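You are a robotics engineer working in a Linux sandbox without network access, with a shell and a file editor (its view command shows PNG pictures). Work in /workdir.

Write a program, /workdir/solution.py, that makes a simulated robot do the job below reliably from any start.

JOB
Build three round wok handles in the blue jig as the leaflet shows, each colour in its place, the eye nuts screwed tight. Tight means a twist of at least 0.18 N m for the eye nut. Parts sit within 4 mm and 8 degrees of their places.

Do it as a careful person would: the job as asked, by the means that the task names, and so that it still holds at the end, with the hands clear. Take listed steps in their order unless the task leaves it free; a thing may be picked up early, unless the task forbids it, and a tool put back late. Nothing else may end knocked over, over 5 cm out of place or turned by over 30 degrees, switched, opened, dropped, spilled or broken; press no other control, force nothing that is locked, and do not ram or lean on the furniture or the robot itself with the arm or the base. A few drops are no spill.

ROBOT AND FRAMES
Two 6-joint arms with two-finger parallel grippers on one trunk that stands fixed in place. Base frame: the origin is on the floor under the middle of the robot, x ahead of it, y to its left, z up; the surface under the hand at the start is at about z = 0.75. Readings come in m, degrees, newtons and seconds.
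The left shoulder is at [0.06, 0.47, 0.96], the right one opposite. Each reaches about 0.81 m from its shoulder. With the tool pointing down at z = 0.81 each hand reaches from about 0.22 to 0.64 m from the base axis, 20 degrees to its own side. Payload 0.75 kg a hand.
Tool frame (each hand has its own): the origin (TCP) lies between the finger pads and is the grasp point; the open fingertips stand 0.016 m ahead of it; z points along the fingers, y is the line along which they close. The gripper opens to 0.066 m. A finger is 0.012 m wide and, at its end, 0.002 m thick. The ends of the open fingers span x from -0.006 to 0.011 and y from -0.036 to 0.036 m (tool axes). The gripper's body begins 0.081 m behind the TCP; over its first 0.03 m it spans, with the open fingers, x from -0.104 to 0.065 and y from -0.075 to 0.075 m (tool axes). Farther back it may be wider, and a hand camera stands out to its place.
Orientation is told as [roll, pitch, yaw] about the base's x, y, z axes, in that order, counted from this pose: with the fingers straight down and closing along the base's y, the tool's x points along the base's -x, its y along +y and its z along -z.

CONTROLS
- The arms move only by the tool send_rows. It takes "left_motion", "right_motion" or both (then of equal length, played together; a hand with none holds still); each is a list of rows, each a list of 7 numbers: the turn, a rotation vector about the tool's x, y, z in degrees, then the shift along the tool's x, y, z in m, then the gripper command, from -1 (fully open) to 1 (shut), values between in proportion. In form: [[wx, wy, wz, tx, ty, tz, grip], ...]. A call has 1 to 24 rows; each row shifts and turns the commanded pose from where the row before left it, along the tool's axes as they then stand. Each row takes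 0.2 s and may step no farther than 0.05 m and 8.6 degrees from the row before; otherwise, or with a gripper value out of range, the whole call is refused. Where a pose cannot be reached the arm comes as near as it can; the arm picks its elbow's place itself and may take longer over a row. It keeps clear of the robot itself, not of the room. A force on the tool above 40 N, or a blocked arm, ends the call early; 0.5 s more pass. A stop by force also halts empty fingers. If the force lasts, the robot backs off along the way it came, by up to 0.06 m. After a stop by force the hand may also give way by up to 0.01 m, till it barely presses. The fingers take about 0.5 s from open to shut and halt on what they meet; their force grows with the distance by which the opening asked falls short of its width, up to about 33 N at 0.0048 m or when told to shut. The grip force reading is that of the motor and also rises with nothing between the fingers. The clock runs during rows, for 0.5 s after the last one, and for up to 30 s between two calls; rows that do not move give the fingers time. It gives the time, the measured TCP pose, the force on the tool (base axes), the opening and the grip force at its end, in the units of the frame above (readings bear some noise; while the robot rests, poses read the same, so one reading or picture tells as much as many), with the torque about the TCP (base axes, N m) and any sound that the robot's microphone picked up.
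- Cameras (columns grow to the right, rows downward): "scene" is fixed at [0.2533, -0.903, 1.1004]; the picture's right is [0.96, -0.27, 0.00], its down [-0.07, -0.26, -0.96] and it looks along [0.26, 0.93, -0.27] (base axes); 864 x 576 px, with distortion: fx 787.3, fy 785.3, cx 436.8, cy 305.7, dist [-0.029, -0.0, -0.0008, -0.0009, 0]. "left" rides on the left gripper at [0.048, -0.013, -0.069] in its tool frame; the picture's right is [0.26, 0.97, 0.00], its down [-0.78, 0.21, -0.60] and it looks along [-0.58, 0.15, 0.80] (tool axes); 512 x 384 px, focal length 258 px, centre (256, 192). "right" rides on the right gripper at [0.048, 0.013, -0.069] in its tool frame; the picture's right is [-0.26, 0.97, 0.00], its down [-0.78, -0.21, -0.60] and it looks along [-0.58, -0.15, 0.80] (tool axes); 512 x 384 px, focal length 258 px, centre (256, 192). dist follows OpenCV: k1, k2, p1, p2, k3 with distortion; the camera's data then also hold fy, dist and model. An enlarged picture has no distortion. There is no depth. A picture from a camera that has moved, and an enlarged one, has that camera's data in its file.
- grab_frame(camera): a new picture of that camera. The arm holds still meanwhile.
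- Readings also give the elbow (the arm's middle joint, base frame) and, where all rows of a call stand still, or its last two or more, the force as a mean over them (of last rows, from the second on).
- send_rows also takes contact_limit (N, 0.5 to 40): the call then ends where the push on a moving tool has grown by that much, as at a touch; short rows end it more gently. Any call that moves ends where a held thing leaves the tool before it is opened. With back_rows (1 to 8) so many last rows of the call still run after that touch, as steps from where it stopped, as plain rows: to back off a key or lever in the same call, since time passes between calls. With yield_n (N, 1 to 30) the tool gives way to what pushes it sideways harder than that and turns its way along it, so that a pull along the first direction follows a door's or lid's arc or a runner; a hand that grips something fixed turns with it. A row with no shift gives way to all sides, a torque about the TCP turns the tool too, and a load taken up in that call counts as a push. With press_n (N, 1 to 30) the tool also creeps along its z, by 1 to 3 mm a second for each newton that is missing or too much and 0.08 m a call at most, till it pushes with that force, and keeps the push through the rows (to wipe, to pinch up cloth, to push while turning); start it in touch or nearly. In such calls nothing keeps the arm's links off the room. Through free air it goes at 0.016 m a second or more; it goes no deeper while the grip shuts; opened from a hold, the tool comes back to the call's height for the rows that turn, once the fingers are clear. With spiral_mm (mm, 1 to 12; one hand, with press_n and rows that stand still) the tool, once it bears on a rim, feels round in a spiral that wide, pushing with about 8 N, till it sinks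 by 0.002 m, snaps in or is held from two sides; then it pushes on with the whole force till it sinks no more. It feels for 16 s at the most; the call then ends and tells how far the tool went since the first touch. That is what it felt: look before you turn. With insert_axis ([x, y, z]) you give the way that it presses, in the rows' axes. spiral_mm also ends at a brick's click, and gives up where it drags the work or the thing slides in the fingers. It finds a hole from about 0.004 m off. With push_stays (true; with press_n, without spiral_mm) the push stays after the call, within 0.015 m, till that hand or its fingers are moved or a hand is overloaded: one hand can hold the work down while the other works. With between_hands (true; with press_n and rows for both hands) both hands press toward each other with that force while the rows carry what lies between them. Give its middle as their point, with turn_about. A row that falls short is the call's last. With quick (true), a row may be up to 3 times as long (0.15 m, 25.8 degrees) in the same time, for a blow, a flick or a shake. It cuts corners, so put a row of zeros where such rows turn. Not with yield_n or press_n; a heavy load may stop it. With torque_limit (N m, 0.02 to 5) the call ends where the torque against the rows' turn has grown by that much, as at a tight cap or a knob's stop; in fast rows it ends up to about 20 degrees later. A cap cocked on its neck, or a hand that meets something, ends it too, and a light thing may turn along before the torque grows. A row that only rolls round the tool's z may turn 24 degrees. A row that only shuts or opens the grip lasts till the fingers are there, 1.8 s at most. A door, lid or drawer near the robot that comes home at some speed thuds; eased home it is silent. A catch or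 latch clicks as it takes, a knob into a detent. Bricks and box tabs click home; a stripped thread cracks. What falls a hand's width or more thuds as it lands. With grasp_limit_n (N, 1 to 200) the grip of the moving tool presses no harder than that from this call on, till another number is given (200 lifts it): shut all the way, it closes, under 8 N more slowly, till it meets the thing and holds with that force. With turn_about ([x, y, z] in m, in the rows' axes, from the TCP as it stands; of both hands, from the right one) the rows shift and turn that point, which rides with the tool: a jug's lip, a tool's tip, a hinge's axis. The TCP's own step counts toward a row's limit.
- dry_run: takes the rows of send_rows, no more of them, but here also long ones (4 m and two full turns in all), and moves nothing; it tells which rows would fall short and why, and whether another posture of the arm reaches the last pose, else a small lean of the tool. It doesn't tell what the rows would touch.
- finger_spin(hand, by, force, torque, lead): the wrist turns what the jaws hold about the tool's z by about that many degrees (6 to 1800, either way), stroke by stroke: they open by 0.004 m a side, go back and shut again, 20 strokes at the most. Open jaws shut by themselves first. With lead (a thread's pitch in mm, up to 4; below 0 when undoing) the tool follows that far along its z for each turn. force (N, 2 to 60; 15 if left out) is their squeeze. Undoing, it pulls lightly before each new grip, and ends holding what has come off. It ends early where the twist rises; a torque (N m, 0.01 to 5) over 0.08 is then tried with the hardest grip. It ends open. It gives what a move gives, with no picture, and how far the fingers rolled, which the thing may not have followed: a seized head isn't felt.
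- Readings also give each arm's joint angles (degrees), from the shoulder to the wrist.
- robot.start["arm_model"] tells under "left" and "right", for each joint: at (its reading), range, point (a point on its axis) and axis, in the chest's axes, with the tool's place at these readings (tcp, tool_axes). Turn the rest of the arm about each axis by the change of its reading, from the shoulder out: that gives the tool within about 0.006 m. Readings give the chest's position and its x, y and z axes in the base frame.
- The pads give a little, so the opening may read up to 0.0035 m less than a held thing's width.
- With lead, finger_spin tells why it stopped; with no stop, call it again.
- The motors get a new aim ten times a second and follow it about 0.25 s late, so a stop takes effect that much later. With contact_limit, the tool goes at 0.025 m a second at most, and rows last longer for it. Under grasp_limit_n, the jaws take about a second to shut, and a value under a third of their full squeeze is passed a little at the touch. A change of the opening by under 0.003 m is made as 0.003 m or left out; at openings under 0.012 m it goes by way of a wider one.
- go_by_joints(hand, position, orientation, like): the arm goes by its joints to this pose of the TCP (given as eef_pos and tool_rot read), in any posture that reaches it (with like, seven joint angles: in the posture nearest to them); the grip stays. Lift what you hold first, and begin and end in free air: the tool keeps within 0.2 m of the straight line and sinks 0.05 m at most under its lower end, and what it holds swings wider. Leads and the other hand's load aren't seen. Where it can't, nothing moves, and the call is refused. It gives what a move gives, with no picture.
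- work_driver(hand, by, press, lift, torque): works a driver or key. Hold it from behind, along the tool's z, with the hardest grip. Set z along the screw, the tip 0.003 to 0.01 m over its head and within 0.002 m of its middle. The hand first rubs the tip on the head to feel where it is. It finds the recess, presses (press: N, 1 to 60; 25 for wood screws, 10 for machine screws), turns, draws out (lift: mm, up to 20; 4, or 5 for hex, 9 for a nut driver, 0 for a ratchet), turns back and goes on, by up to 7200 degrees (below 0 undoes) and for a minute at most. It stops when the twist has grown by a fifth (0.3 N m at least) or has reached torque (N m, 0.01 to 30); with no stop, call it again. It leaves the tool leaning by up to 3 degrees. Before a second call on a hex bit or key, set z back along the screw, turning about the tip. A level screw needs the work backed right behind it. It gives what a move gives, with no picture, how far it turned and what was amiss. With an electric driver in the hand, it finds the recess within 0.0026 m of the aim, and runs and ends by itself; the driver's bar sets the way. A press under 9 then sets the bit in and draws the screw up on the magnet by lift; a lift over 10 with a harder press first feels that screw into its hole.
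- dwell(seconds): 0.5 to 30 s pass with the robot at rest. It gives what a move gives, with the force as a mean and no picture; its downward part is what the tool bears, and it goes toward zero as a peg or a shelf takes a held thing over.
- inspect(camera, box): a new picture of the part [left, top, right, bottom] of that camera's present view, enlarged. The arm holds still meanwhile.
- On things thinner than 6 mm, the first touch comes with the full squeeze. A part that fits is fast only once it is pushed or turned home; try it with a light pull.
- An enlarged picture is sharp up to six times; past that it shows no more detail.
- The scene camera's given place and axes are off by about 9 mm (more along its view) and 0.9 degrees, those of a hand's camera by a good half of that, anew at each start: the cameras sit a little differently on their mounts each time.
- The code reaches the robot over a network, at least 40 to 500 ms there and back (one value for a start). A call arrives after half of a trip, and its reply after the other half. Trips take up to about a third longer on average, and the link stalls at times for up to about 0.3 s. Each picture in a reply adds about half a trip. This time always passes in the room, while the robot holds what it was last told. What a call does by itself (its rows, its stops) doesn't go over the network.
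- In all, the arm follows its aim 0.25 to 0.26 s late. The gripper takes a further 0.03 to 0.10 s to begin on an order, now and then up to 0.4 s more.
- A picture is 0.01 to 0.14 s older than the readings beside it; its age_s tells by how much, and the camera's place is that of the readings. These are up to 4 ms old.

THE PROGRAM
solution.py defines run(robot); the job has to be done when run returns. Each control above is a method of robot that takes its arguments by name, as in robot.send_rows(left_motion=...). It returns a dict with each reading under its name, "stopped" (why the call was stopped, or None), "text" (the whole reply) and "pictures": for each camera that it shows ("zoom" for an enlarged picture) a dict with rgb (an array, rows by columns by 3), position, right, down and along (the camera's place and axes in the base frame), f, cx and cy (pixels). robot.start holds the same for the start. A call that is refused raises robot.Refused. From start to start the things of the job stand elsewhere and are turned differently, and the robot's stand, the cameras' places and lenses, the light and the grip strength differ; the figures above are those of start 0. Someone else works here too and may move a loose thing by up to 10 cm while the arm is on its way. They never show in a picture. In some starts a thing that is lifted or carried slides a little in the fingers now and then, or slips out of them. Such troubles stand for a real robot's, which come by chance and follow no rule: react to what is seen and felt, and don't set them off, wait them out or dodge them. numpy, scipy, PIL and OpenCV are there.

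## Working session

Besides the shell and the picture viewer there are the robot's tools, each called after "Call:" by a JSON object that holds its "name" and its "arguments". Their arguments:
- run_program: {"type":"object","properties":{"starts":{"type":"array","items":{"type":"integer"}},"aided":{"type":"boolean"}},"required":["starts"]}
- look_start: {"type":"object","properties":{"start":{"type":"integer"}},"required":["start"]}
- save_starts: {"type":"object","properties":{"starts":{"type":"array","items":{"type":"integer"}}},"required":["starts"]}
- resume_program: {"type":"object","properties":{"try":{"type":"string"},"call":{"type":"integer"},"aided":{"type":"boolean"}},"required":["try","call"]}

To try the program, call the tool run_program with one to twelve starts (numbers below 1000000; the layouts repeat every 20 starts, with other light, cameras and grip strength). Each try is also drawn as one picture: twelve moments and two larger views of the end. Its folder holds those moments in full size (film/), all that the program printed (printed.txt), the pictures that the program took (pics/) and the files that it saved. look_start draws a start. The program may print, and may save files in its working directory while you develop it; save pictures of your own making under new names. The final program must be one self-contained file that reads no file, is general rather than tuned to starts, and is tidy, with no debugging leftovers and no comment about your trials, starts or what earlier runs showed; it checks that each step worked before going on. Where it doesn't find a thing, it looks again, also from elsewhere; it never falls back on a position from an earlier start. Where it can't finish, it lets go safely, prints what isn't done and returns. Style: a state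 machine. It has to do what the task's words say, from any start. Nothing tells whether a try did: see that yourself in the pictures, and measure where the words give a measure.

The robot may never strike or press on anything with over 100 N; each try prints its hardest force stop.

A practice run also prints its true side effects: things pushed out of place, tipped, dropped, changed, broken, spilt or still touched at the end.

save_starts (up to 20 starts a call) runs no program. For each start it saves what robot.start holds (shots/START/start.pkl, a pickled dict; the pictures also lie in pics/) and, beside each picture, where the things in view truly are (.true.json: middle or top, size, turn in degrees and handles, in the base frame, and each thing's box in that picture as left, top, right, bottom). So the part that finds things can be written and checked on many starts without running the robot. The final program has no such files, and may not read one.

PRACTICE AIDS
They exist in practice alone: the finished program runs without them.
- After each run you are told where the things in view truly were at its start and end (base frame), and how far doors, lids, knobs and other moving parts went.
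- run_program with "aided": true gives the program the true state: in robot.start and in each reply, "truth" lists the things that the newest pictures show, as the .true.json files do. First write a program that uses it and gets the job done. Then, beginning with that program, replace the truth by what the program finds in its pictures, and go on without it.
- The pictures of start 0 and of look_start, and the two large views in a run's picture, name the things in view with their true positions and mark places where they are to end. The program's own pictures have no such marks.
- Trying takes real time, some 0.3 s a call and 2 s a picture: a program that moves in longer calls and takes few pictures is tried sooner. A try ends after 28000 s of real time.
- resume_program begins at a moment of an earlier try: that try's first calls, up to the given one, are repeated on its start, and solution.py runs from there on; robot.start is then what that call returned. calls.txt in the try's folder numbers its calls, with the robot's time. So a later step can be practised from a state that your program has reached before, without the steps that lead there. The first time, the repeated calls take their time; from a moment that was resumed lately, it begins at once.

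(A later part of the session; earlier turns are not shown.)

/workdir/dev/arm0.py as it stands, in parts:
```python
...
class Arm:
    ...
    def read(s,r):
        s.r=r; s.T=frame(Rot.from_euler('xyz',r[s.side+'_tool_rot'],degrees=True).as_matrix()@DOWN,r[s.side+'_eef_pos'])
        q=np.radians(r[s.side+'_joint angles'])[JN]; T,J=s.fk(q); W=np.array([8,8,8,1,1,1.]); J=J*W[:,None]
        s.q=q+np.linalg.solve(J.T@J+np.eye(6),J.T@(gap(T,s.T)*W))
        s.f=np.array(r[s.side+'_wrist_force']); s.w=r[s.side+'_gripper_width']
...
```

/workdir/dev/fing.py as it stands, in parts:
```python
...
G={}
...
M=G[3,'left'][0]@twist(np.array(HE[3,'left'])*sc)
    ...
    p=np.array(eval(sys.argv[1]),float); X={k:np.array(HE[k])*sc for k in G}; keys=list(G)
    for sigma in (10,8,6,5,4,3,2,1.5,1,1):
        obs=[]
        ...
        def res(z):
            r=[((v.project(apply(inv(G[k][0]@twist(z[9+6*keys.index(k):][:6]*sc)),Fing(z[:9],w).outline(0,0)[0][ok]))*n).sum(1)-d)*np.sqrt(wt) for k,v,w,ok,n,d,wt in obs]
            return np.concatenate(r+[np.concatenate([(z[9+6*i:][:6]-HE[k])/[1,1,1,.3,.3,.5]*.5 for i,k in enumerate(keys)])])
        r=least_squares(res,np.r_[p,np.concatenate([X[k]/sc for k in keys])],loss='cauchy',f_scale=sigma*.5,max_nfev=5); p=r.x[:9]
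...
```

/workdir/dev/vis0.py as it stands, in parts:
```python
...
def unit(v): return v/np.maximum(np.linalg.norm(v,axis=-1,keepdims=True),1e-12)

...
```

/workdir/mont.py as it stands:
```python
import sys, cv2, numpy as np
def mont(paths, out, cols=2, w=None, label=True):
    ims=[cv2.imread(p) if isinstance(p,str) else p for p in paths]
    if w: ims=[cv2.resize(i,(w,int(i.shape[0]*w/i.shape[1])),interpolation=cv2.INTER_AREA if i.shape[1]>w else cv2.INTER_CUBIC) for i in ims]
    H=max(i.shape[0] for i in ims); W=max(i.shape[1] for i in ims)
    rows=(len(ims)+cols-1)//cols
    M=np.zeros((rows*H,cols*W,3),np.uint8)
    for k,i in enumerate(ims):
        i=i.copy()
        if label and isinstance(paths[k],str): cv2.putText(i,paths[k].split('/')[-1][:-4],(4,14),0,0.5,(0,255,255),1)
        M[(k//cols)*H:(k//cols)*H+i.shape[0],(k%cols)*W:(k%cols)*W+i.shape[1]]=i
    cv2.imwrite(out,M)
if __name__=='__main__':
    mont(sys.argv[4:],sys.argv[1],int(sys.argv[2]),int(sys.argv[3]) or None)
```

View /workdir/start0/pics/000_scene.png

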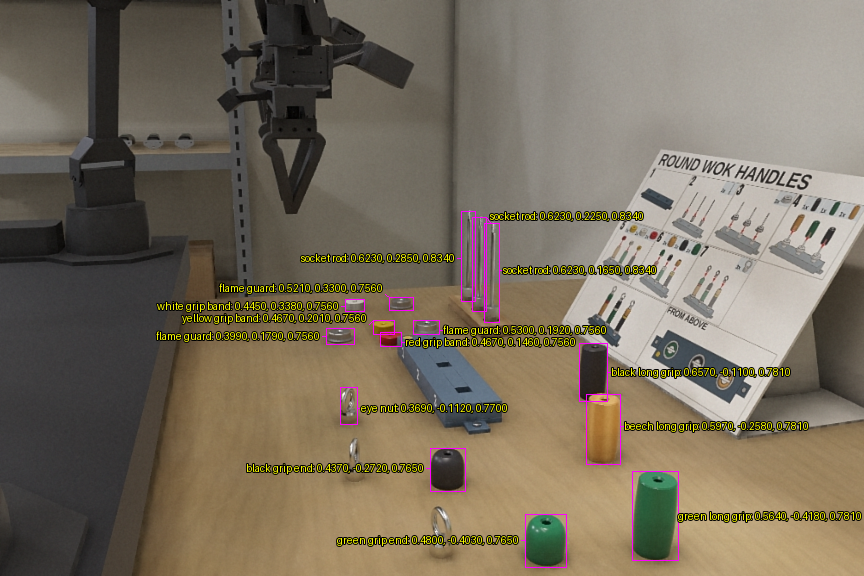

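View /workdir/start0/pics/000_left.png

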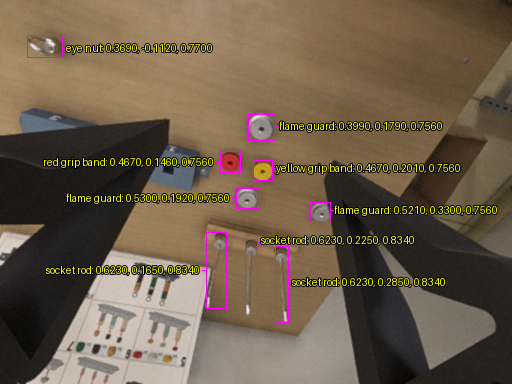

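```bash
cd /workdir; cat dev/cal1.py; cat dev/kin0.py; cat solution.py | tail -40; cat shots/0/pics/000_scene.true.json | head -c 3500; python3 dev/cal2.py
```

```text
import os; os.environ['OMP_NUM_THREADS']=os.environ['OPENBLAS_NUM_THREADS']='1'
import sys; sys.path.insert(0,'/workdir/dev'); sys.path.insert(0,'/workdir')
from vis0 import *; import pickle, json; from mont import mont
np.set_printoptions(precision=2,suppress=True,linewidth=200)
def fingers(v):
    g=(v.rgb.max(2)<np.median(v.rgb[:90].max(2))*.45).astype(np.uint8); g=cv2.morphologyEx(g,cv2.MORPH_OPEN,np.ones((5,5)))
    n,l=cv2.connectedComponents(g); keep=set(l[-1])|set(l[150:,0])|set(l[150:,-1]); keep.discard(0)
    v.free=1-cv2.dilate(np.isin(l,list(keep)).astype(np.uint8),np.ones((7,7)))
st=int(sys.argv[1])
log=[l for l in pickle.load(open(f'runs/005_start{st}/log.pkl','rb')) if l['kind']=='pic' and l['pic']['f']<300]
truth=json.load(open(f'shots/{st}/pics/000_left.true.json'))['things']
SH={'band':band(),'guard':guard(),'long':longg(),'end':endg(),'rod':rod()}
objs=[(SH[k],frame(None,[*t['centre'][:2],t['foot_top_z'][0]])) for t in truth for k in SH if k in t['name']]
objs.append((Jig(),frame(None,[.498,-.030,.75])))
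out=[]; last={}
for i,l in enumerate(log):
    v=View(l['pic']); fingers(v); best=None
    for E0 in [np.eye(4)]+([last[l['side']]] if l['side'] in last else []):
        C=v.read@E0
        try:
            for reach in (30,6):
                d,s=shift_search(v,[(sh,inv(C)@T) for sh,T in objs],reach); C=C@frame(rv([d[1]/v.f*.85,-d[0]/v.f*.85,0]))
            model=lambda x:[(v,sh,inv(C@twist(x))@T) for sh,T in objs]
            x,q,cov=fit(model,np.zeros(6),[.01]*3+[.05]*3,sigmas=(8,6,5,4,3,2,1.5,1,1))
        except Exception as e: continue
        if best is None or q>best[0]: best=q,C@twist(x),cov
    if best is None: continue
    q,C,cov=best; E=inv(v.read)@C
    if q>.55: last[l['side']]=E
    out.append(dict(side=l['side'],q=l['q'],T=l['T'],read=v.read,C=C,cov=cov,score=q,slack=l['slack']))
    print('%.2f'%q,end=' ')
pickle.dump(out,open(f'dev/cal{st}.pkl','wb'))
from vis0 import *
import pickle
DOWN=np.diag([-1.,1.,-1.]); JN=[0,1,3,4,5,6]
class Chain:
    def __init__(s,start,side):
        m=start['arm_model'][side]; o=np.array(start['chest position'])
        s.q0=np.radians(m['at'])[JN]; s.ax=unit(np.array(m['axis'])[JN]); s.pt=np.array(m['point'])[JN]+o
        s.T0=frame(Rot.from_matrix(np.array(m['tool_axes']).T).as_matrix(),np.array(m['tcp'])+o); s.lim=np.radians(m['range'])[JN]
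    def fk(s,q):
        T=np.eye(4); A=[];P=[]
        for a,p,d in zip(s.ax,s.pt,q-s.q0):
            A.append(T[:3,:3]@a); P.append(apply(T,p)); R=rv(a*d); T=T@frame(R,p-R@p)
        return T@s.T0,np.array(A),np.array(P)
    def ik(s,G,q):
        q=q.copy()
        for _ in range(30):
            T,A,P=s.fk(q); e=np.r_[G[:3,3]-T[:3,3],lg(G[:3,:3]@T[:3,:3].T)]
            if abs(e).max()<1e-6: break
            J=np.vstack([np.cross(A,T[:3,3]-P).T,A.T]); q+=np.linalg.solve(J.T@J+1e-6*np.eye(6),J.T@e)
        return q
def pose(r,side): return frame(Rot.from_euler('xyz',r[side+'_tool_rot'],degrees=True).as_matrix()@DOWN,r[side+'_eef_pos'])
        LOG.append(dict(kind='pic',side=s.side,cam=cam,pic=p,q=s.q.copy(),T=s.T.copy(),w=s.w,slack=s.slack.copy(),truth=r.get('truth')))
        return p
    def jaws(s,g,n=3):
        s.grip=g; s.read(s.robot.send_rows(**{s.side+'_motion':[[0,0,0,0,0,0,g]]*n}))
def dump(): pickle.dump(LOG,open('log.pkl','wb'))
def raw(a,Gs,show=''):
    rows=[]
    for G in Gs:
        D=inv(a.cmd)@G; rows.append([*map(float,np.degrees(lg(D[:3,:3]))),*map(float,D[:3,3]),a.grip]); a.cmd=G.copy()
    a.read(a.robot.send_rows(**{a.side+'_motion':rows}))
def rep(a,t):
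    qc=a.ik(a.cmd,a.q); F.write('%s %s %s\n'%(t,np.round(gap(a.cmd,a.T)[:3]*1e3,1),np.degrees(a.q-qc)))
def run(robot):
    global F; F=open('out.txt','w')
    R=a=Arm(robot,'right'); L=Arm(robot,'left'); L.move(tool([.3,.3,1.05],-20,10))
    G=tool([.49,-.03,.94],40,30); a.move(tool([.45,-.06,.98],40,30)); a.move(G); rep(a,'arrive')
    for k in range(5): raw(a,[a.cmd]); rep(a,'zero row')
    for t in (2,2,5,10,20): a.read(robot.dwell(seconds=t)); rep(a,'dwell %d'%t)
    for k in range(3): raw(a,[a.cmd]*20); rep(a,'20 zero rows')
    rng=np.random.default_rng(0)
    for amp,nn in ((1.3,6),(1.3,12)):
      for k in range(5):
        H=G.copy(); H[:3,3]+=rng.normal(0,.004,3); qc=a.ik(H,a.q)
        Gs=[]
        for i in range(nn):
            Gs+=[a.fk(qc+np.radians([.3,1.1,.5,.4,.4,.4])*amp*(1-i/nn*.75)*(-1)**i)[0]]*(2 if nn==6 else 2)
        Gs=Gs[:22]+[H,H]; Gs[0]=blend(a.cmd,Gs[0],.5)
        raw(a,Gs); rep(a,'dither %d'%nn)
    for k in range(6):
        H=G.copy(); H[:3,3]+=rng.normal(0,.002,3); U=H.copy(); U[2,3]+=.035
        raw(a,[blend(a.cmd,U,t) for t in(.5,1,1)]+[blend(U,H,t) for t in np.arange(1,11)/10]); rep(a,'from above')
    for k in range(8):
        H=a.cmd.copy(); H[2,3]-=.003; raw(a,[blend(a.cmd,H,t) for t in (.5,1)]); rep(a,'down 3')
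    for k in range(5):
        H=G.copy(); H[:3,3]+=rng.normal(0,.002,3); out=[]
        for i in range(7):
            e=gap(a.T,H); out.append('%.1f/%.1f'%(np.hypot(*e[:2])*1e3,e[2]*1e3)); C=a.cmd.copy(); C[:3,3]+=e[:3]*[.8,.8,.8]
            raw(a,[blend(a.cmd,C,t) for t in (.33,.66,1)])
        F.write(' '.join(out)+'\n')
    F.close()
{"time_s": 0.0, "things": [{"name": "socket rod", "centre": [0.623, 0.285, 0.834], "size": [0.022, 0.022, 0.16], "yaw": -90.0, "tilt": 0, "foot_top_z": [0.754, 0.914], "box": [461, 211, 475, 301]}, {"name": "flame guard", "centre": [0.521, 0.33, 0.756], "size": [0.04, 0.038, 0.012], "yaw": -104.0, "tilt": 0, "foot_top_z": [0.75, 0.762], "box": [389, 297, 413, 310]}, {"name": "beech long grip", "centre": [0.597, -0.258, 0.781], "size": [0.032, 0.03, 0.062], "yaw": -105.0, "tilt": 0, "foot_top_z": [0.75, 0.812], "box": [586, 394, 620, 464]}, {"name": "red grip band", "centre": [0.467, 0.146, 0.756], "size": [0.032, 0.03, 0.012], "yaw": -98.0, "tilt": 0, "foot_top_z": [0.75, 0.762], "box": [380, 332, 401, 346]}, {"name": "green grip end", "centre": [0.48, -0.403, 0.765], "size": [0.032, 0.03, 0.03], "yaw": -107.0, "tilt": 0, "foot_top_z": [0.75, 0.78], "box": [525, 514, 566, 567]}, {"name": "socket rod", "centre": [0.623, 0.225, 0.834], "size": [0.022, 0.022, 0.16], "yaw": -90.0, "tilt": 0, "foot_top_z": [0.754, 0.914], "box": [472, 217, 486, 311]}, {"name": "flame guard", "centre": [0.399, 0.179, 0.756], "size": [0.04, 0.038, 0.012], "yaw": -61.0, "tilt": 0, "foot_top_z": [0.75, 0.762], "box": [326, 328, 354, 344]}, {"name": "green long grip", "centre": [0.564, -0.418, 0.781], "size": [0.032, 0.03, 0.062], "yaw": -58.0, "tilt": 0, "foot_top_z": [0.75, 0.812], "box": [632, 471, 678, 560]}, {"name": "white grip band", "centre": [0.445, 0.338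, 0.756], "size": [0.032, 0.03, 0.012], "yaw": -80.0, "tilt": 0, "foot_top_z": [0.75, 0.762], "box": [345, 299, 364, 311]}, {"name": "black grip end", "centre": [0.437, -0.272, 0.765], "size": [0.032, 0.03, 0.03], "yaw": -103.0, "tilt": 0, "foot_top_z": [0.75, 0.78], "box": [430, 448, 465, 491]}, {"name": "socket rod", "centre": [0.623, 0.165, 0.834], "size": [0.022, 0.022, 0.16], "yaw": -90.0, "tilt": 0, "foot_top_z": [0.754, 0.914], "box": [484, 223, 499, 322]}, {"name": "flame guard", "centre": [0.53, 0.192, 0.756], "size": [0.04, 0.038, 0.012], "yaw": -102.0, "tilt": 0, "foot_top_z": [0.75, 0.762], "box": [413, 320, 439, 334]}, {"name": "black long grip", "centre": [0.657, -0.11, 0.781], "size": [0.032, 0.03, 0.062], "yaw": -70.0, "tilt": 0, "foot_top_z": [0.75, 0.812], "box": [579, 343, 607, 401]}, {"name": "yellow grip band", "centre": [0.467, 0.201, 0.756], "size": [0.032, 0.03, 0.012], "yaw": -92.0, "tilt": 0, "foot_top_z": [0.75, 0.762], "box": [373, 320, 394, 334]}, {"name": "beech grip end", "centre": [0.626, -0.196, 0.765], "size": [0.032, 0.03, 0.03], "yaw": -127.0, "tilt": 0, "foot_top_z": [0.75, 0.78]}, {"name": "eye nut", "centre": [0.369, -0.112, 0.77], "size": [0.032, 0.018, 0.04], "yaw": -124.0, "tilt": 0, "foot_top_z": [0.75, 0.79], "box": [340, 387, 357, 424]}]}0 left 25 off chi 0.9 res [0.61 1.21 0.82 0.22 0.07 0.11]
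0 left 25 off+flex chi 0.9 res [0.53 1.12 0.71 0.21 0.06 0.11]
     mount [ 4.27  2.06 -8.72] [-0.19 -0.36 -0.35] off [-1.26 -0.49  0.32  3.35  0.1  -0.05] rest [ 0.02 -0.02 -0.26 -0.03  0.  ]
0 left 25 off+flex+way chi 0.8 res [0.58 1.17 0.62 0.22 0.06 0.1 ]
     mount [ 4.22  2.1  -8.66] [-0.21 -0.36 -0.34] off [-1.26 -0.48  0.29  3.36  0.08 -0.05] rest [ 0.02 -0.01 -0.19  0.04  0.    0.01 -0.01 -0.02  0.02 -0.    0.02]
0 right 26 off chi 1.8 res [3.53 1.28 1.21 0.15 0.33 0.24]
0 right 26 off+flex chi 1.4 res [3.16 1.46 1.02 0.17 0.35 0.28]
     mount [-2.61 -2.04 -1.92] [-0.27  0.14  0.15] off [-0.4  -1.37  1.6   2.24 -2.61 -0.27] rest [ 0.09  0.   -0.27 -0.5   0.  ]
0 right 26 off+flex+way chi 1.8 res [2.96 1.42 0.83 0.15 0.33 0.23]
     mount [-2.7  -2.18 -2.54] [-0.25  0.15  0.14] off [-0.47 -1.22  1.46  2.31 -2.61 -0.36] rest [ 0.08  0.01 -0.56 -0.49  0.    0.04  0.    0.01 -0.01  0.03  0.1 ]
1 left 26 off chi 2.0 res [0.95 1.38 1.48 0.27 0.12 0.12]
1 left 26 off+flex chi 1.8 res [1.01 1.33 0.85 0.21 0.14 0.12]
     mount [-1.06  6.8  -2.47] [0.   0.27 0.5 ] off [-0.09  0.8  -0.51 -0.96  1.47 -3.07] rest [-0.05 -0.02 -0.14  0.41  0.01]
1 left 26 off+flex+way chi 1.5 res [0.97 1.18 0.9  0.26 0.15 0.12]
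     mount [-1.04  6.61 -1.74] [0.03 0.3  0.52] off [-0.07  0.63 -0.48 -0.91  1.45 -3.06] rest [-0.05 -0.   -0.57  0.46 -0.   -0.04 -0.   -0.03 -0.18 -0.04 -0.16]
1 right 26 off chi 1.2 res [1.95 0.8  0.89 0.11 0.21 0.17]
1 right 26 off+flex chi 1.3 res [1.8  0.85 0.93 0.13 0.18 0.17]
     mount [ 3.57  2.25 -5.7 ] [-0.24  0.22 -0.08] off [ 1.22  0.25 -0.51 -3.18  0.43 -2.13] rest [-0.    0.    0.11  0.27 -0.04]
1 right 26 off+flex+way chi 1.1 res [1.11 1.03 0.85 0.16 0.15 0.16]
     mount [ 3.54  2.39 -4.91] [-0.24  0.19 -0.09] off [ 1.28  0.   -0.35 -3.17  0.4  -2.06] rest [ 0.01  0.01  0.01  0.29 -0.02 -0.03 -0.02 -0.03 -0.08 -0.05 -0.09]
3 left 25 off chi 1.3 res [0.63 1.42 1.02 0.2  0.08 0.09]
3 left 25 off+flex chi 1.2 res [0.63 1.61 1.16 0.27 0.09 0.09]
     mount [-0.62 -2.43 -8.16] [-0.29 -0.12  0.01] off [-1.64 -0.43 -0.02  4.84  0.38 -1.29] rest [ 0.01  0.03 -0.15 -0.3  -0.  ]
3 left 25 off+flex+way chi 1.2 res [0.72 1.71 1.01 0.29 0.08 0.08]
     mount [-0.57 -2.42 -8.23] [-0.3  -0.12  0.02] off [-1.64 -0.38 -0.11  4.85  0.36 -1.3 ] rest [ 0.    0.06 -0.18 -0.27 -0.    0.   -0.01 -0.02  0.01 -0.01  0.04]
3 right 25 off chi 0.8 res [0.81 0.74 0.42 0.11 0.07 0.05]
3 right 25 off+flex chi 0.7 res [0.77 0.6  0.33 0.12 0.08 0.07]
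     mount [ 4.31 -2.31  1.54] [-0.28 -0.31 -0.22] off [-0.3  -0.34  0.42  0.87 -0.13  0.79] rest [ 0.02 -0.02 -0.03 -0.06  0.  ]
3 right 25 off+flex+way chi 0.6 res [0.76 0.6  0.4  0.11 0.07 0.05]
     mount [ 4.34 -2.35  1.6 ] [-0.28 -0.3  -0.22] off [-0.31 -0.38  0.39  0.86 -0.1   0.78] rest [ 0.02 -0.01  0.07 -0.09 -0.01  0.01 -0.01  0.    0.02 -0.   -0.  ]
```

```bash
cd /workdir; cat > dev/t4.py <<'E'
import sys; sys.path.insert(0,'/workdir/dev'); sys.path.insert(0,'/workdir')
from vis0 import *; import pickle; from mont import mont
log=[l for l in pickle.load(open(f'runs/005_start3/log.pkl','rb')) if l['kind']=='pic']
ims=[]
for side in ('left','right'):
    ls=[l for l in log if l['side']==side]
    for i in (0,4,5):
        im=(255*(ls[i]['pic']['rgb'][...,::-1]/255.)**.55).astype(np.uint8); ims.append(im); print(ls[i]['w'],ls[i]['pic']['f'],ls[i]['pic']['cx'],ls[i]['pic']['cy'])
mont(ims,'v/a.png',3,512)
E
python3 dev/t4.py; python3 dev/fing.py
```

```text
0.066 258.4 256.0 192.0
0.033 258.4 256.0 192.0
0.033 661.5 256.0 286.7
0.066 258.4 256.0 192.0
0.033 258.4 256.0 192.0
0.033 661.5 256.0 286.7
left [ 47.74 -12.94 -68.95] [-31.15 -23.94  72.41]
right [ 46.31  12.96 -69.26] [-25.67 -33.29 100.78]
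A [array([  6.1, -33. ,  22.2]), array([-695.1,  -16.5, 1434.3]), array([11.4, 33. , 12.1]), array([12.2, 16.5, 10.4])]
B [array([ -6.7, -33. ,  23.4]), array([ 154.6,  -16.5, -238.8]), array([ 1.7, 33. , 12.3]), array([ 2.8, 16.5, 10.4])]
far [array([ -8.1, -33. , -57.7]), array([ 42.1, -16.5, -70.7]), array([-10.5,  33. , -52. ]), array([ -6.5,  16.5, -54.4])]
apex [array([  4.3, -33. ,  -3.5]), array([ 14.6, -16.5, -18.6]), array([ 7.3, 33. , -7.8]), array([  9. ,  16.5, -10.2])]
```

View /workdir/v/a.png

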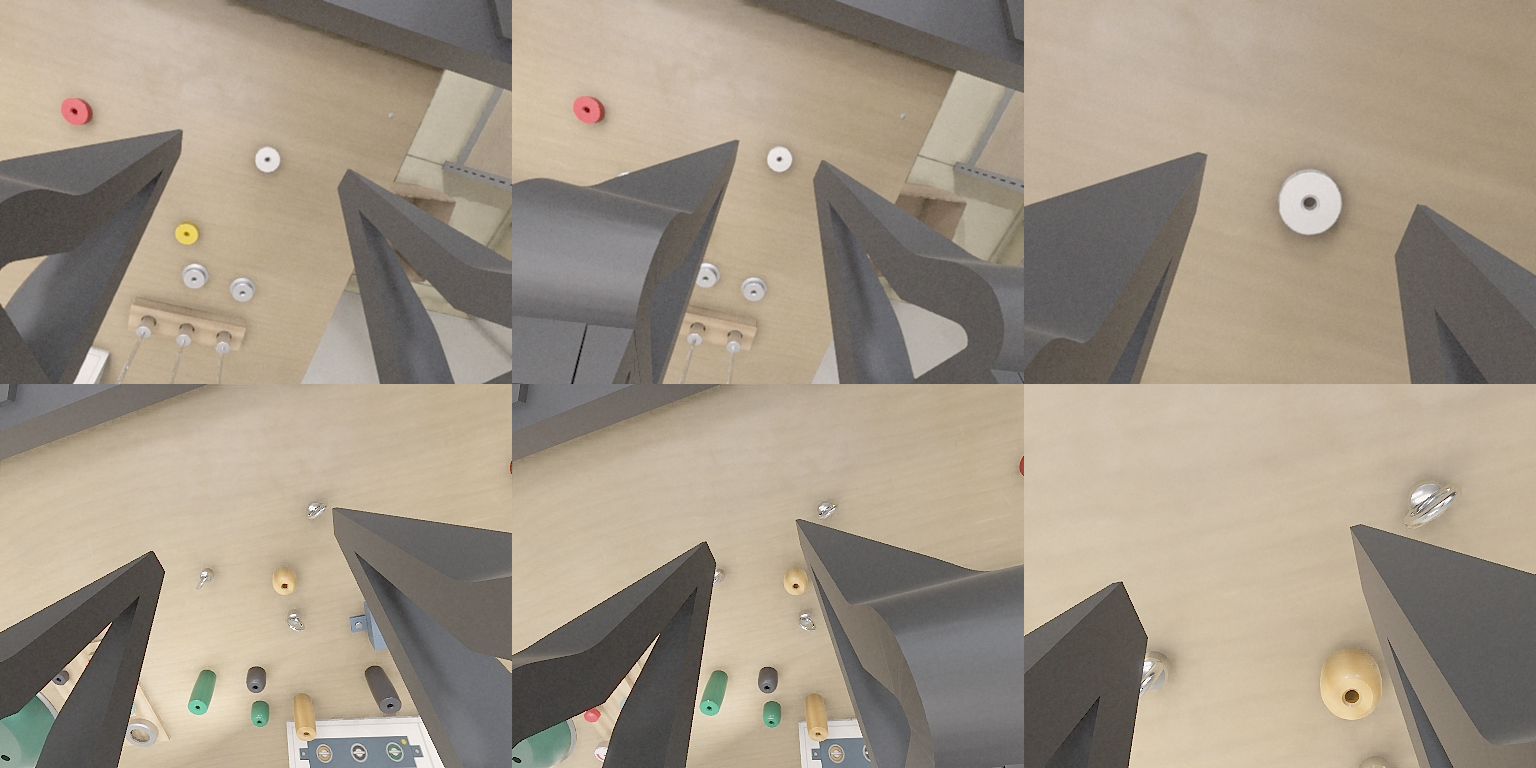

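```bash
cd /workdir; cat > dev/t5.py <<'E'
import sys; sys.argv=sys.argv[:1]
exec(open('dev/fing.py').read().split("for nm,pts")[0])
def tri(M,us,ys):
    A=[];b=[]
    for u,y in zip(us,ys):
        d=unit(M[:3,:3]@np.array([(u[0]-256)/258.4,(u[1]-192)/258.4,1])); Pm=np.eye(3)-np.outer(d,d); A.append(Pm); b.append(Pm@(M[:3,3]-[0,y,0]))
    x,r=np.linalg.lstsq(np.vstack(A),np.concatenate(b),rcond=None)[:2]; return x*1e3,np.sqrt(r)*1e3
for nm,pts in dict(A=[(182,130),(226,140),(348,169),(310,160)],B=[(180,156),(223,163),(337,188),(301,180)],apex=[(163,168),(213,180),(359,210),(317,201)]).items():
    print(nm,tri(M,pts[:2],(-.033,-.0165)),tri(M,pts[2:],(.033,.0165)))
ims=[]
for side in ('left','right'):
  for i in (1,3,5,7):
    v,w=G[3,side][1][i]; ims.append((255*(v.rgb[...,::-1]/255.)**.55).astype(np.uint8))
mont(ims,'v/a.png',4,512)
E
python3 dev/t5.py
```

```text
left [ 47.74 -12.94 -68.95] [-31.15 -23.94  72.41]
right [ 46.31  12.96 -69.26] [-25.67 -33.29 100.78]
A (array([ 9.17,  1.12, 16.2 ]), array([0.13])) (array([ 9.66,  1.94, 15.5 ]), array([0.02]))
B (array([ 0.21,  1.85, 13.33]), array([0.7])) (array([-0.61,  2.12, 16.07]), array([0.03]))
apex (array([ 3.21, -0.34, -2.28]), array([0.3])) (array([ 3.56,  3.88, -2.44]), array([0.]))
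```

View /workdir/v/a.png

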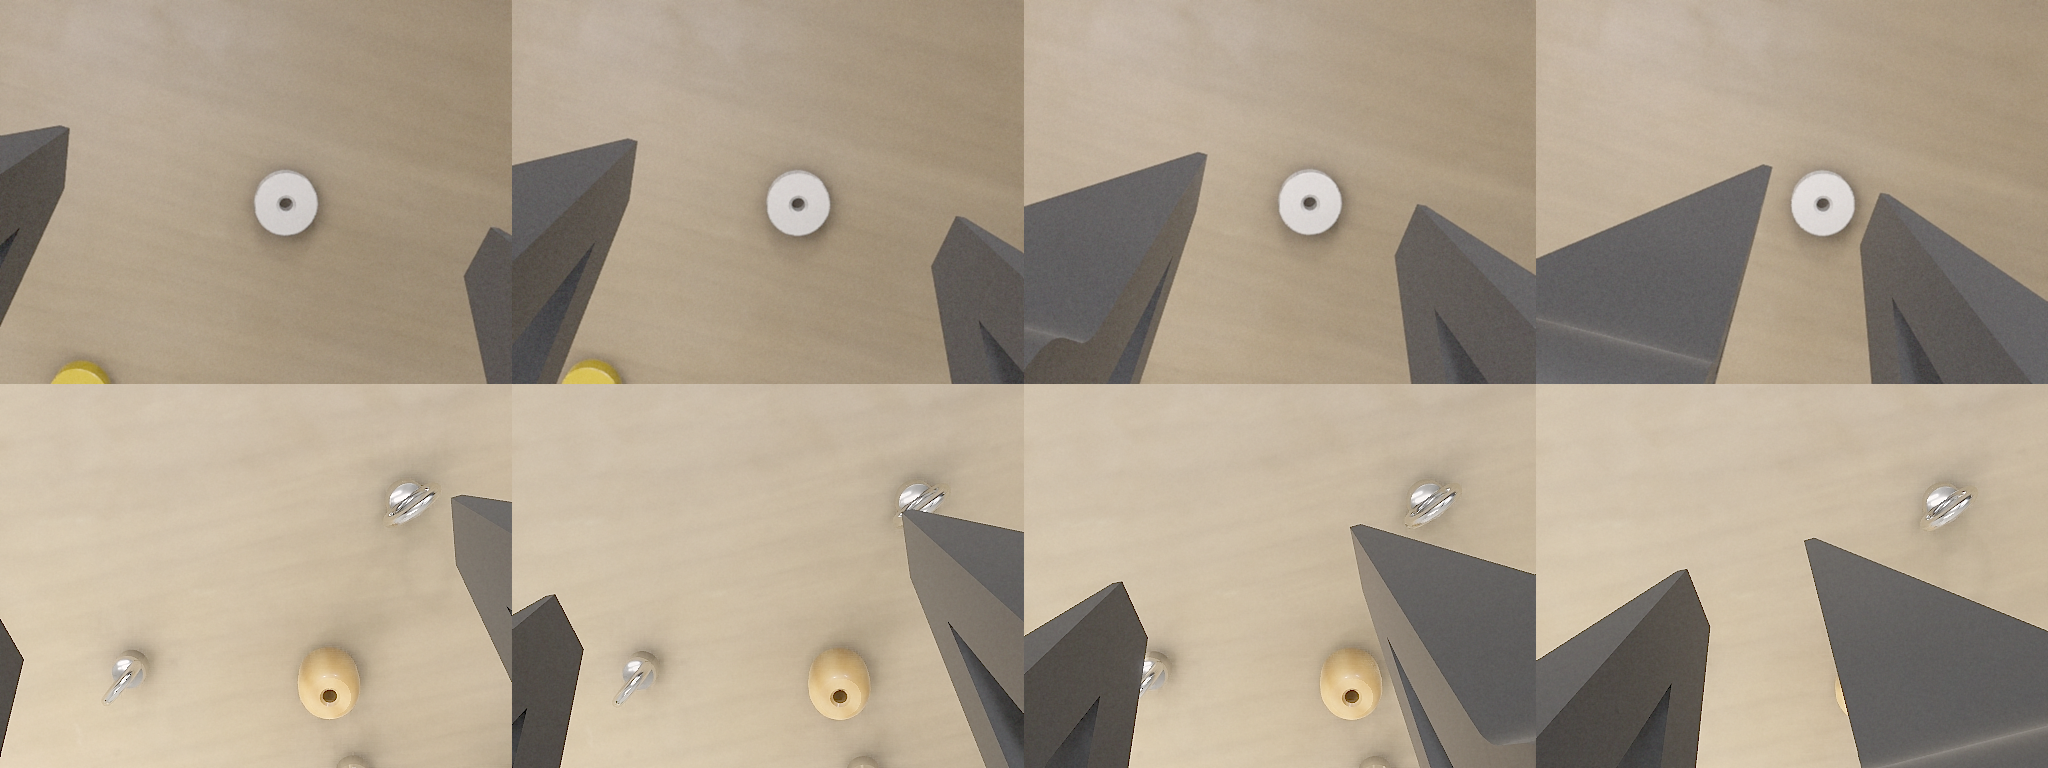

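```bash
cd /workdir; sed -i 's/\[(z\[9+6\*i:\]\[:6\]-HE\[k\])\/\[1,1,1,.3,.3,.5\]\*.5/[(z[9+6*i:][:6]-HE[k])\/[1,1,1,.3,.3,.5]*.5/' dev/fing.py; sed -i 's/for sigma in (10,8,6,5,4,3,2,1.5,1,1)/for sigma in (10,8,8,6,6,5,4,3,2,1.5,1,1)/' dev/fing.py; time python3 dev/fing.py "[16,9.5,-0.3,-7,0,19,15,1.5,0]"
```

```text
left [ 47.74 -12.94 -68.95] [-31.15 -23.94  72.41]
right [ 46.31  12.96 -69.26] [-25.67 -33.29 100.78]
A [array([  6.1, -33. ,  22.2]), array([-695.1,  -16.5, 1434.3]), array([11.4, 33. , 12.1]), array([12.2, 16.5, 10.4])]
B [array([ -6.7, -33. ,  23.4]), array([ 154.6,  -16.5, -238.8]), array([ 1.7, 33. , 12.3]), array([ 2.8, 16.5, 10.4])]
far [array([ -8.1, -33. , -57.7]), array([ 42.1, -16.5, -70.7]), array([-10.5,  33. , -52. ]), array([ -6.5,  16.5, -54.4])]
apex [array([  4.3, -33. ,  -3.5]), array([ 14.6, -16.5, -18.6]), array([ 7.3, 33. , -7.8]), array([  9. ,  16.5, -10.2])]
[ 15.65   8.28  -1.51 -15.73   3.97  15.56  17.65   2.24  -0.04] rms 0.17777957933205685
(0, 'left') [ 3.44  2.21 -8.44 -0.23 -0.45 -0.09] [4.27, 2.06, -8.72, -0.19, -0.36, -0.35]
(0, 'right') [-3.45 -2.43 -0.87 -0.2   0.25  0.19] [-2.6, -2.04, -1.9, -0.27, 0.14, 0.15]
(1, 'left') [-2.26  4.79 -3.4  -0.38  0.56  0.43] [-1.06, 6.8, -2.47, 0, 0.27, 0.5]
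(1, 'right') [ 3.9   2.77 -7.65 -0.57  0.54 -0.29] [3.57, 2.25, -5.7, -0.24, 0.22, -0.08]
(3, 'left') [-2.96 -1.77 -7.34 -0.08  0.01  0.45] [-0.62, -2.43, -8.16, -0.29, -0.12, 0.01]
(3, 'right') [ 4.06 -3.04  0.71 -0.28 -0.3  -0.43] [4.31, -2.31, 1.54, -0.28, -0.31, -0.22]
real	0m10.042s
user	0m12.954s
sys	0m0.396s
```

View /workdir/v/a.png

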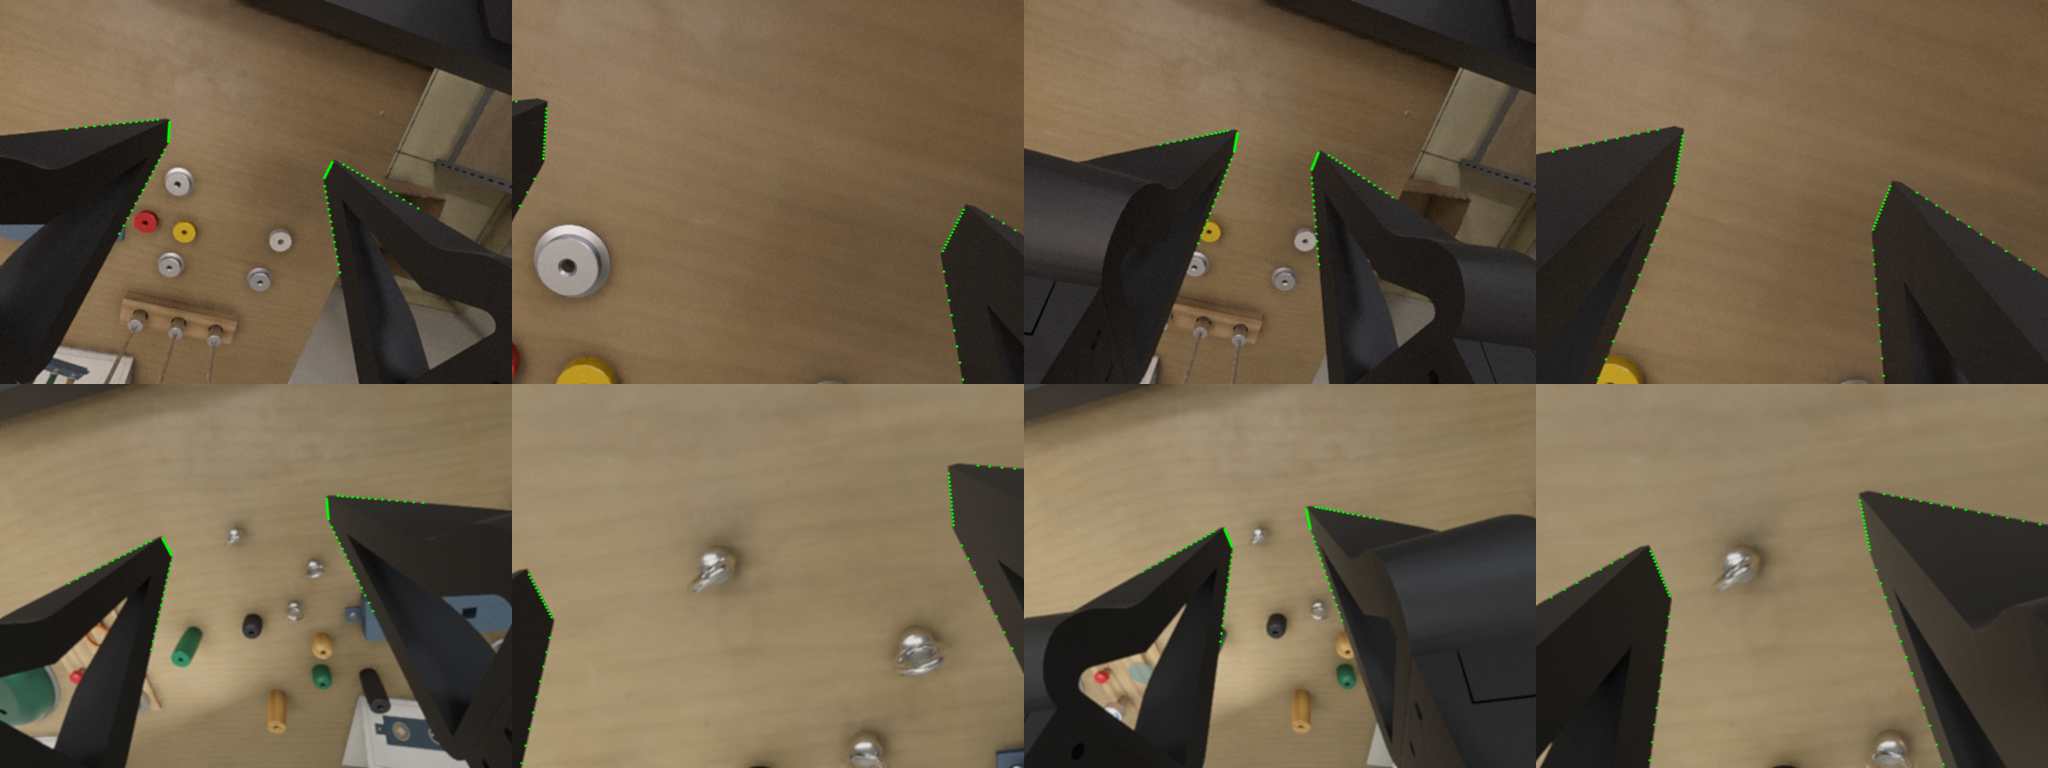

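```bash
cd /workdir; python3 - <<'E'
import pickle,numpy as np
np.set_printoptions(precision=4,suppress=True)
s=pickle.load(open('shots/0/start.pkl','rb'))
print(s.keys())
for side in ('left','right'):
    m=s['arm_model'][side]
    for k in m: print(k,np.array(m[k]).tolist())
print(s['text'][:1500])
E
python3 - <<'E'
import sys; sys.path.insert(0,'/workdir')
import cv2,numpy as np
from mont import mont
ims=[]
for n in (0,2,5,8):
    im=cv2.imread(f'/workdir/shots/{n}/pics/000_scene.png'); ims.append((255*(im/255.)**.6).astype(np.uint8))
mont(ims,'/workdir/v/a.png',2,864)
E
ls runs/004_start0 runs/004_start0/film
```

```text
dict_keys(['stopped', 'text', 'clock', 'left_eef_pos', 'left_tool_rot', 'left_wrist_force', 'left_moment', 'left_gripper_width', 'left_grasp_force', 'left_joint angles', 'left_elbow', 'right_eef_pos', 'right_tool_rot', 'right_wrist_force', 'right_moment', 'right_gripper_width', 'right_grasp_force', 'right_joint angles', 'right_elbow', 'chest position', 'chest axes', 'pictures', 'arm_model'])
at [50.78, 10.74, 0.0, 77.76, 0.05, 92.18, 50.71]
range [[-175.0, 175.0], [-104.0, 70.0], [0.0, 0.0], [2.0, 178.0], [-175.0, 175.0], [-105.0, 126.0], [-175.0, 175.0]]
point [[0.06, 0.47, -0.048], [0.06, 0.47, 0.0], [0.06, 0.47, 0.0], [0.1324, 0.3813, 0.2836], [0.2588, 0.2265, 0.2889], [0.322, 0.149, 0.2915], [0.3211, 0.1499, 0.1867]]
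axis [[0.0, 0.0, -1.0], [0.7747, 0.6323, 0.0], [0.0, 0.0, 0.0], [0.7747, 0.6323, 0.0], [-0.6321, 0.7744, -0.0261], [0.7747, 0.6323, -0.0009], [0.0083, -0.0087, 0.9999]]
slides [False, False, False, False, False, False, False]
tcp [0.3204, 0.1508, 0.0917]
tool_axes [[-1.0, 0.0004, 0.0075], [0.0005, 1.0, 0.0087], [-0.0075, 0.0087, -0.9999]]
at [50.87, 11.63, 0.0, 85.16, 0.04, 83.72, 50.7]
range [[-175.0, 175.0], [-104.0, 70.0], [0.0, 0.0], [2.0, 178.0], [-175.0, 175.0], [-105.0, 126.0], [-175.0, 175.0]]
point [[0.06, -0.47, -0.0481], [0.06, -0.47, 0.0], [0.06, -0.47, 0.0], [0.135, -0.3778, 0.2818], [0.2603, -0.2238, 0.2582], [0.323, -0.1468, 0.2464], [0.3223, -0.1474, 0.1417]]
axis [[0.0, 0.0, 1.0], [-0.7757, 0.6311, 0.0], [0.0, 0.0, 0.0], [-0.7757, 0.6311, 0.0], [0.6267, 0.7703, -0.1181], [-0.7757, 0.6312, 0.0008], [-0.0062, -0.0064, -1.0]]
slides [False, False, False, False, False, False, False]
tcp [0.3218, -0.148, 0.0467]
tool_axes [[-1.0, -0.002, 0.0054], [-0.002, 1.0, -0.0064], [-0.0054, -0.0064, -1.0]]
clock: 0.0
left_eef_pos: [0.3202, 0.1509, 1.0517]
left_tool_rot: [0.5, 0.4, 0.0]
left_wrist_force: [0.0, 0.1, -0.7]
left_moment: [0.03, -0.01, 0.01]
left_gripper_width: 0.066
left_grasp_force: 0.0
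left_joint angles: [50.8, 10.7, 0.0, 77.8, 0.1, 92.2, 50.7]
left_elbow: [0.1319, 0.3808, 1.2441]
right_eef_pos: [0.3217, -0.148, 1.0067]
right_tool_rot: [-0.4, 0.3, 0.1]
right_wrist_force: [0.3, -0.2, -0.6]
right_moment: [-0.01, -0.01, 0.01]
right_gripper_width: 0.066
right_grasp_force: 0.0
right_joint angles: [50.9, 11.6, 0.0, 85.2, 0.0, 83.7, 50.7]
right_elbow: [0.135, -0.378, 1.242]
chest position: [-0.0, -0.0002, 0.9602]
chest axes: [[1.0, 0.0, 0.0], [0.0, 1.0, 0.0], [0.0, 0.0, 1.0]]
runs/004_start0:
calls.txt
film
film.png
log.pkl
pics
printed.txt
solution.py

runs/004_start0/film:
00_0s.png
01_6s.png
02_12s.png
03_22s.png
04_28s.png
05_35s.png
06_41s.png
07_48s.png
08_54s.png
09_66s.png
10_66s.png
11_67s.png
```

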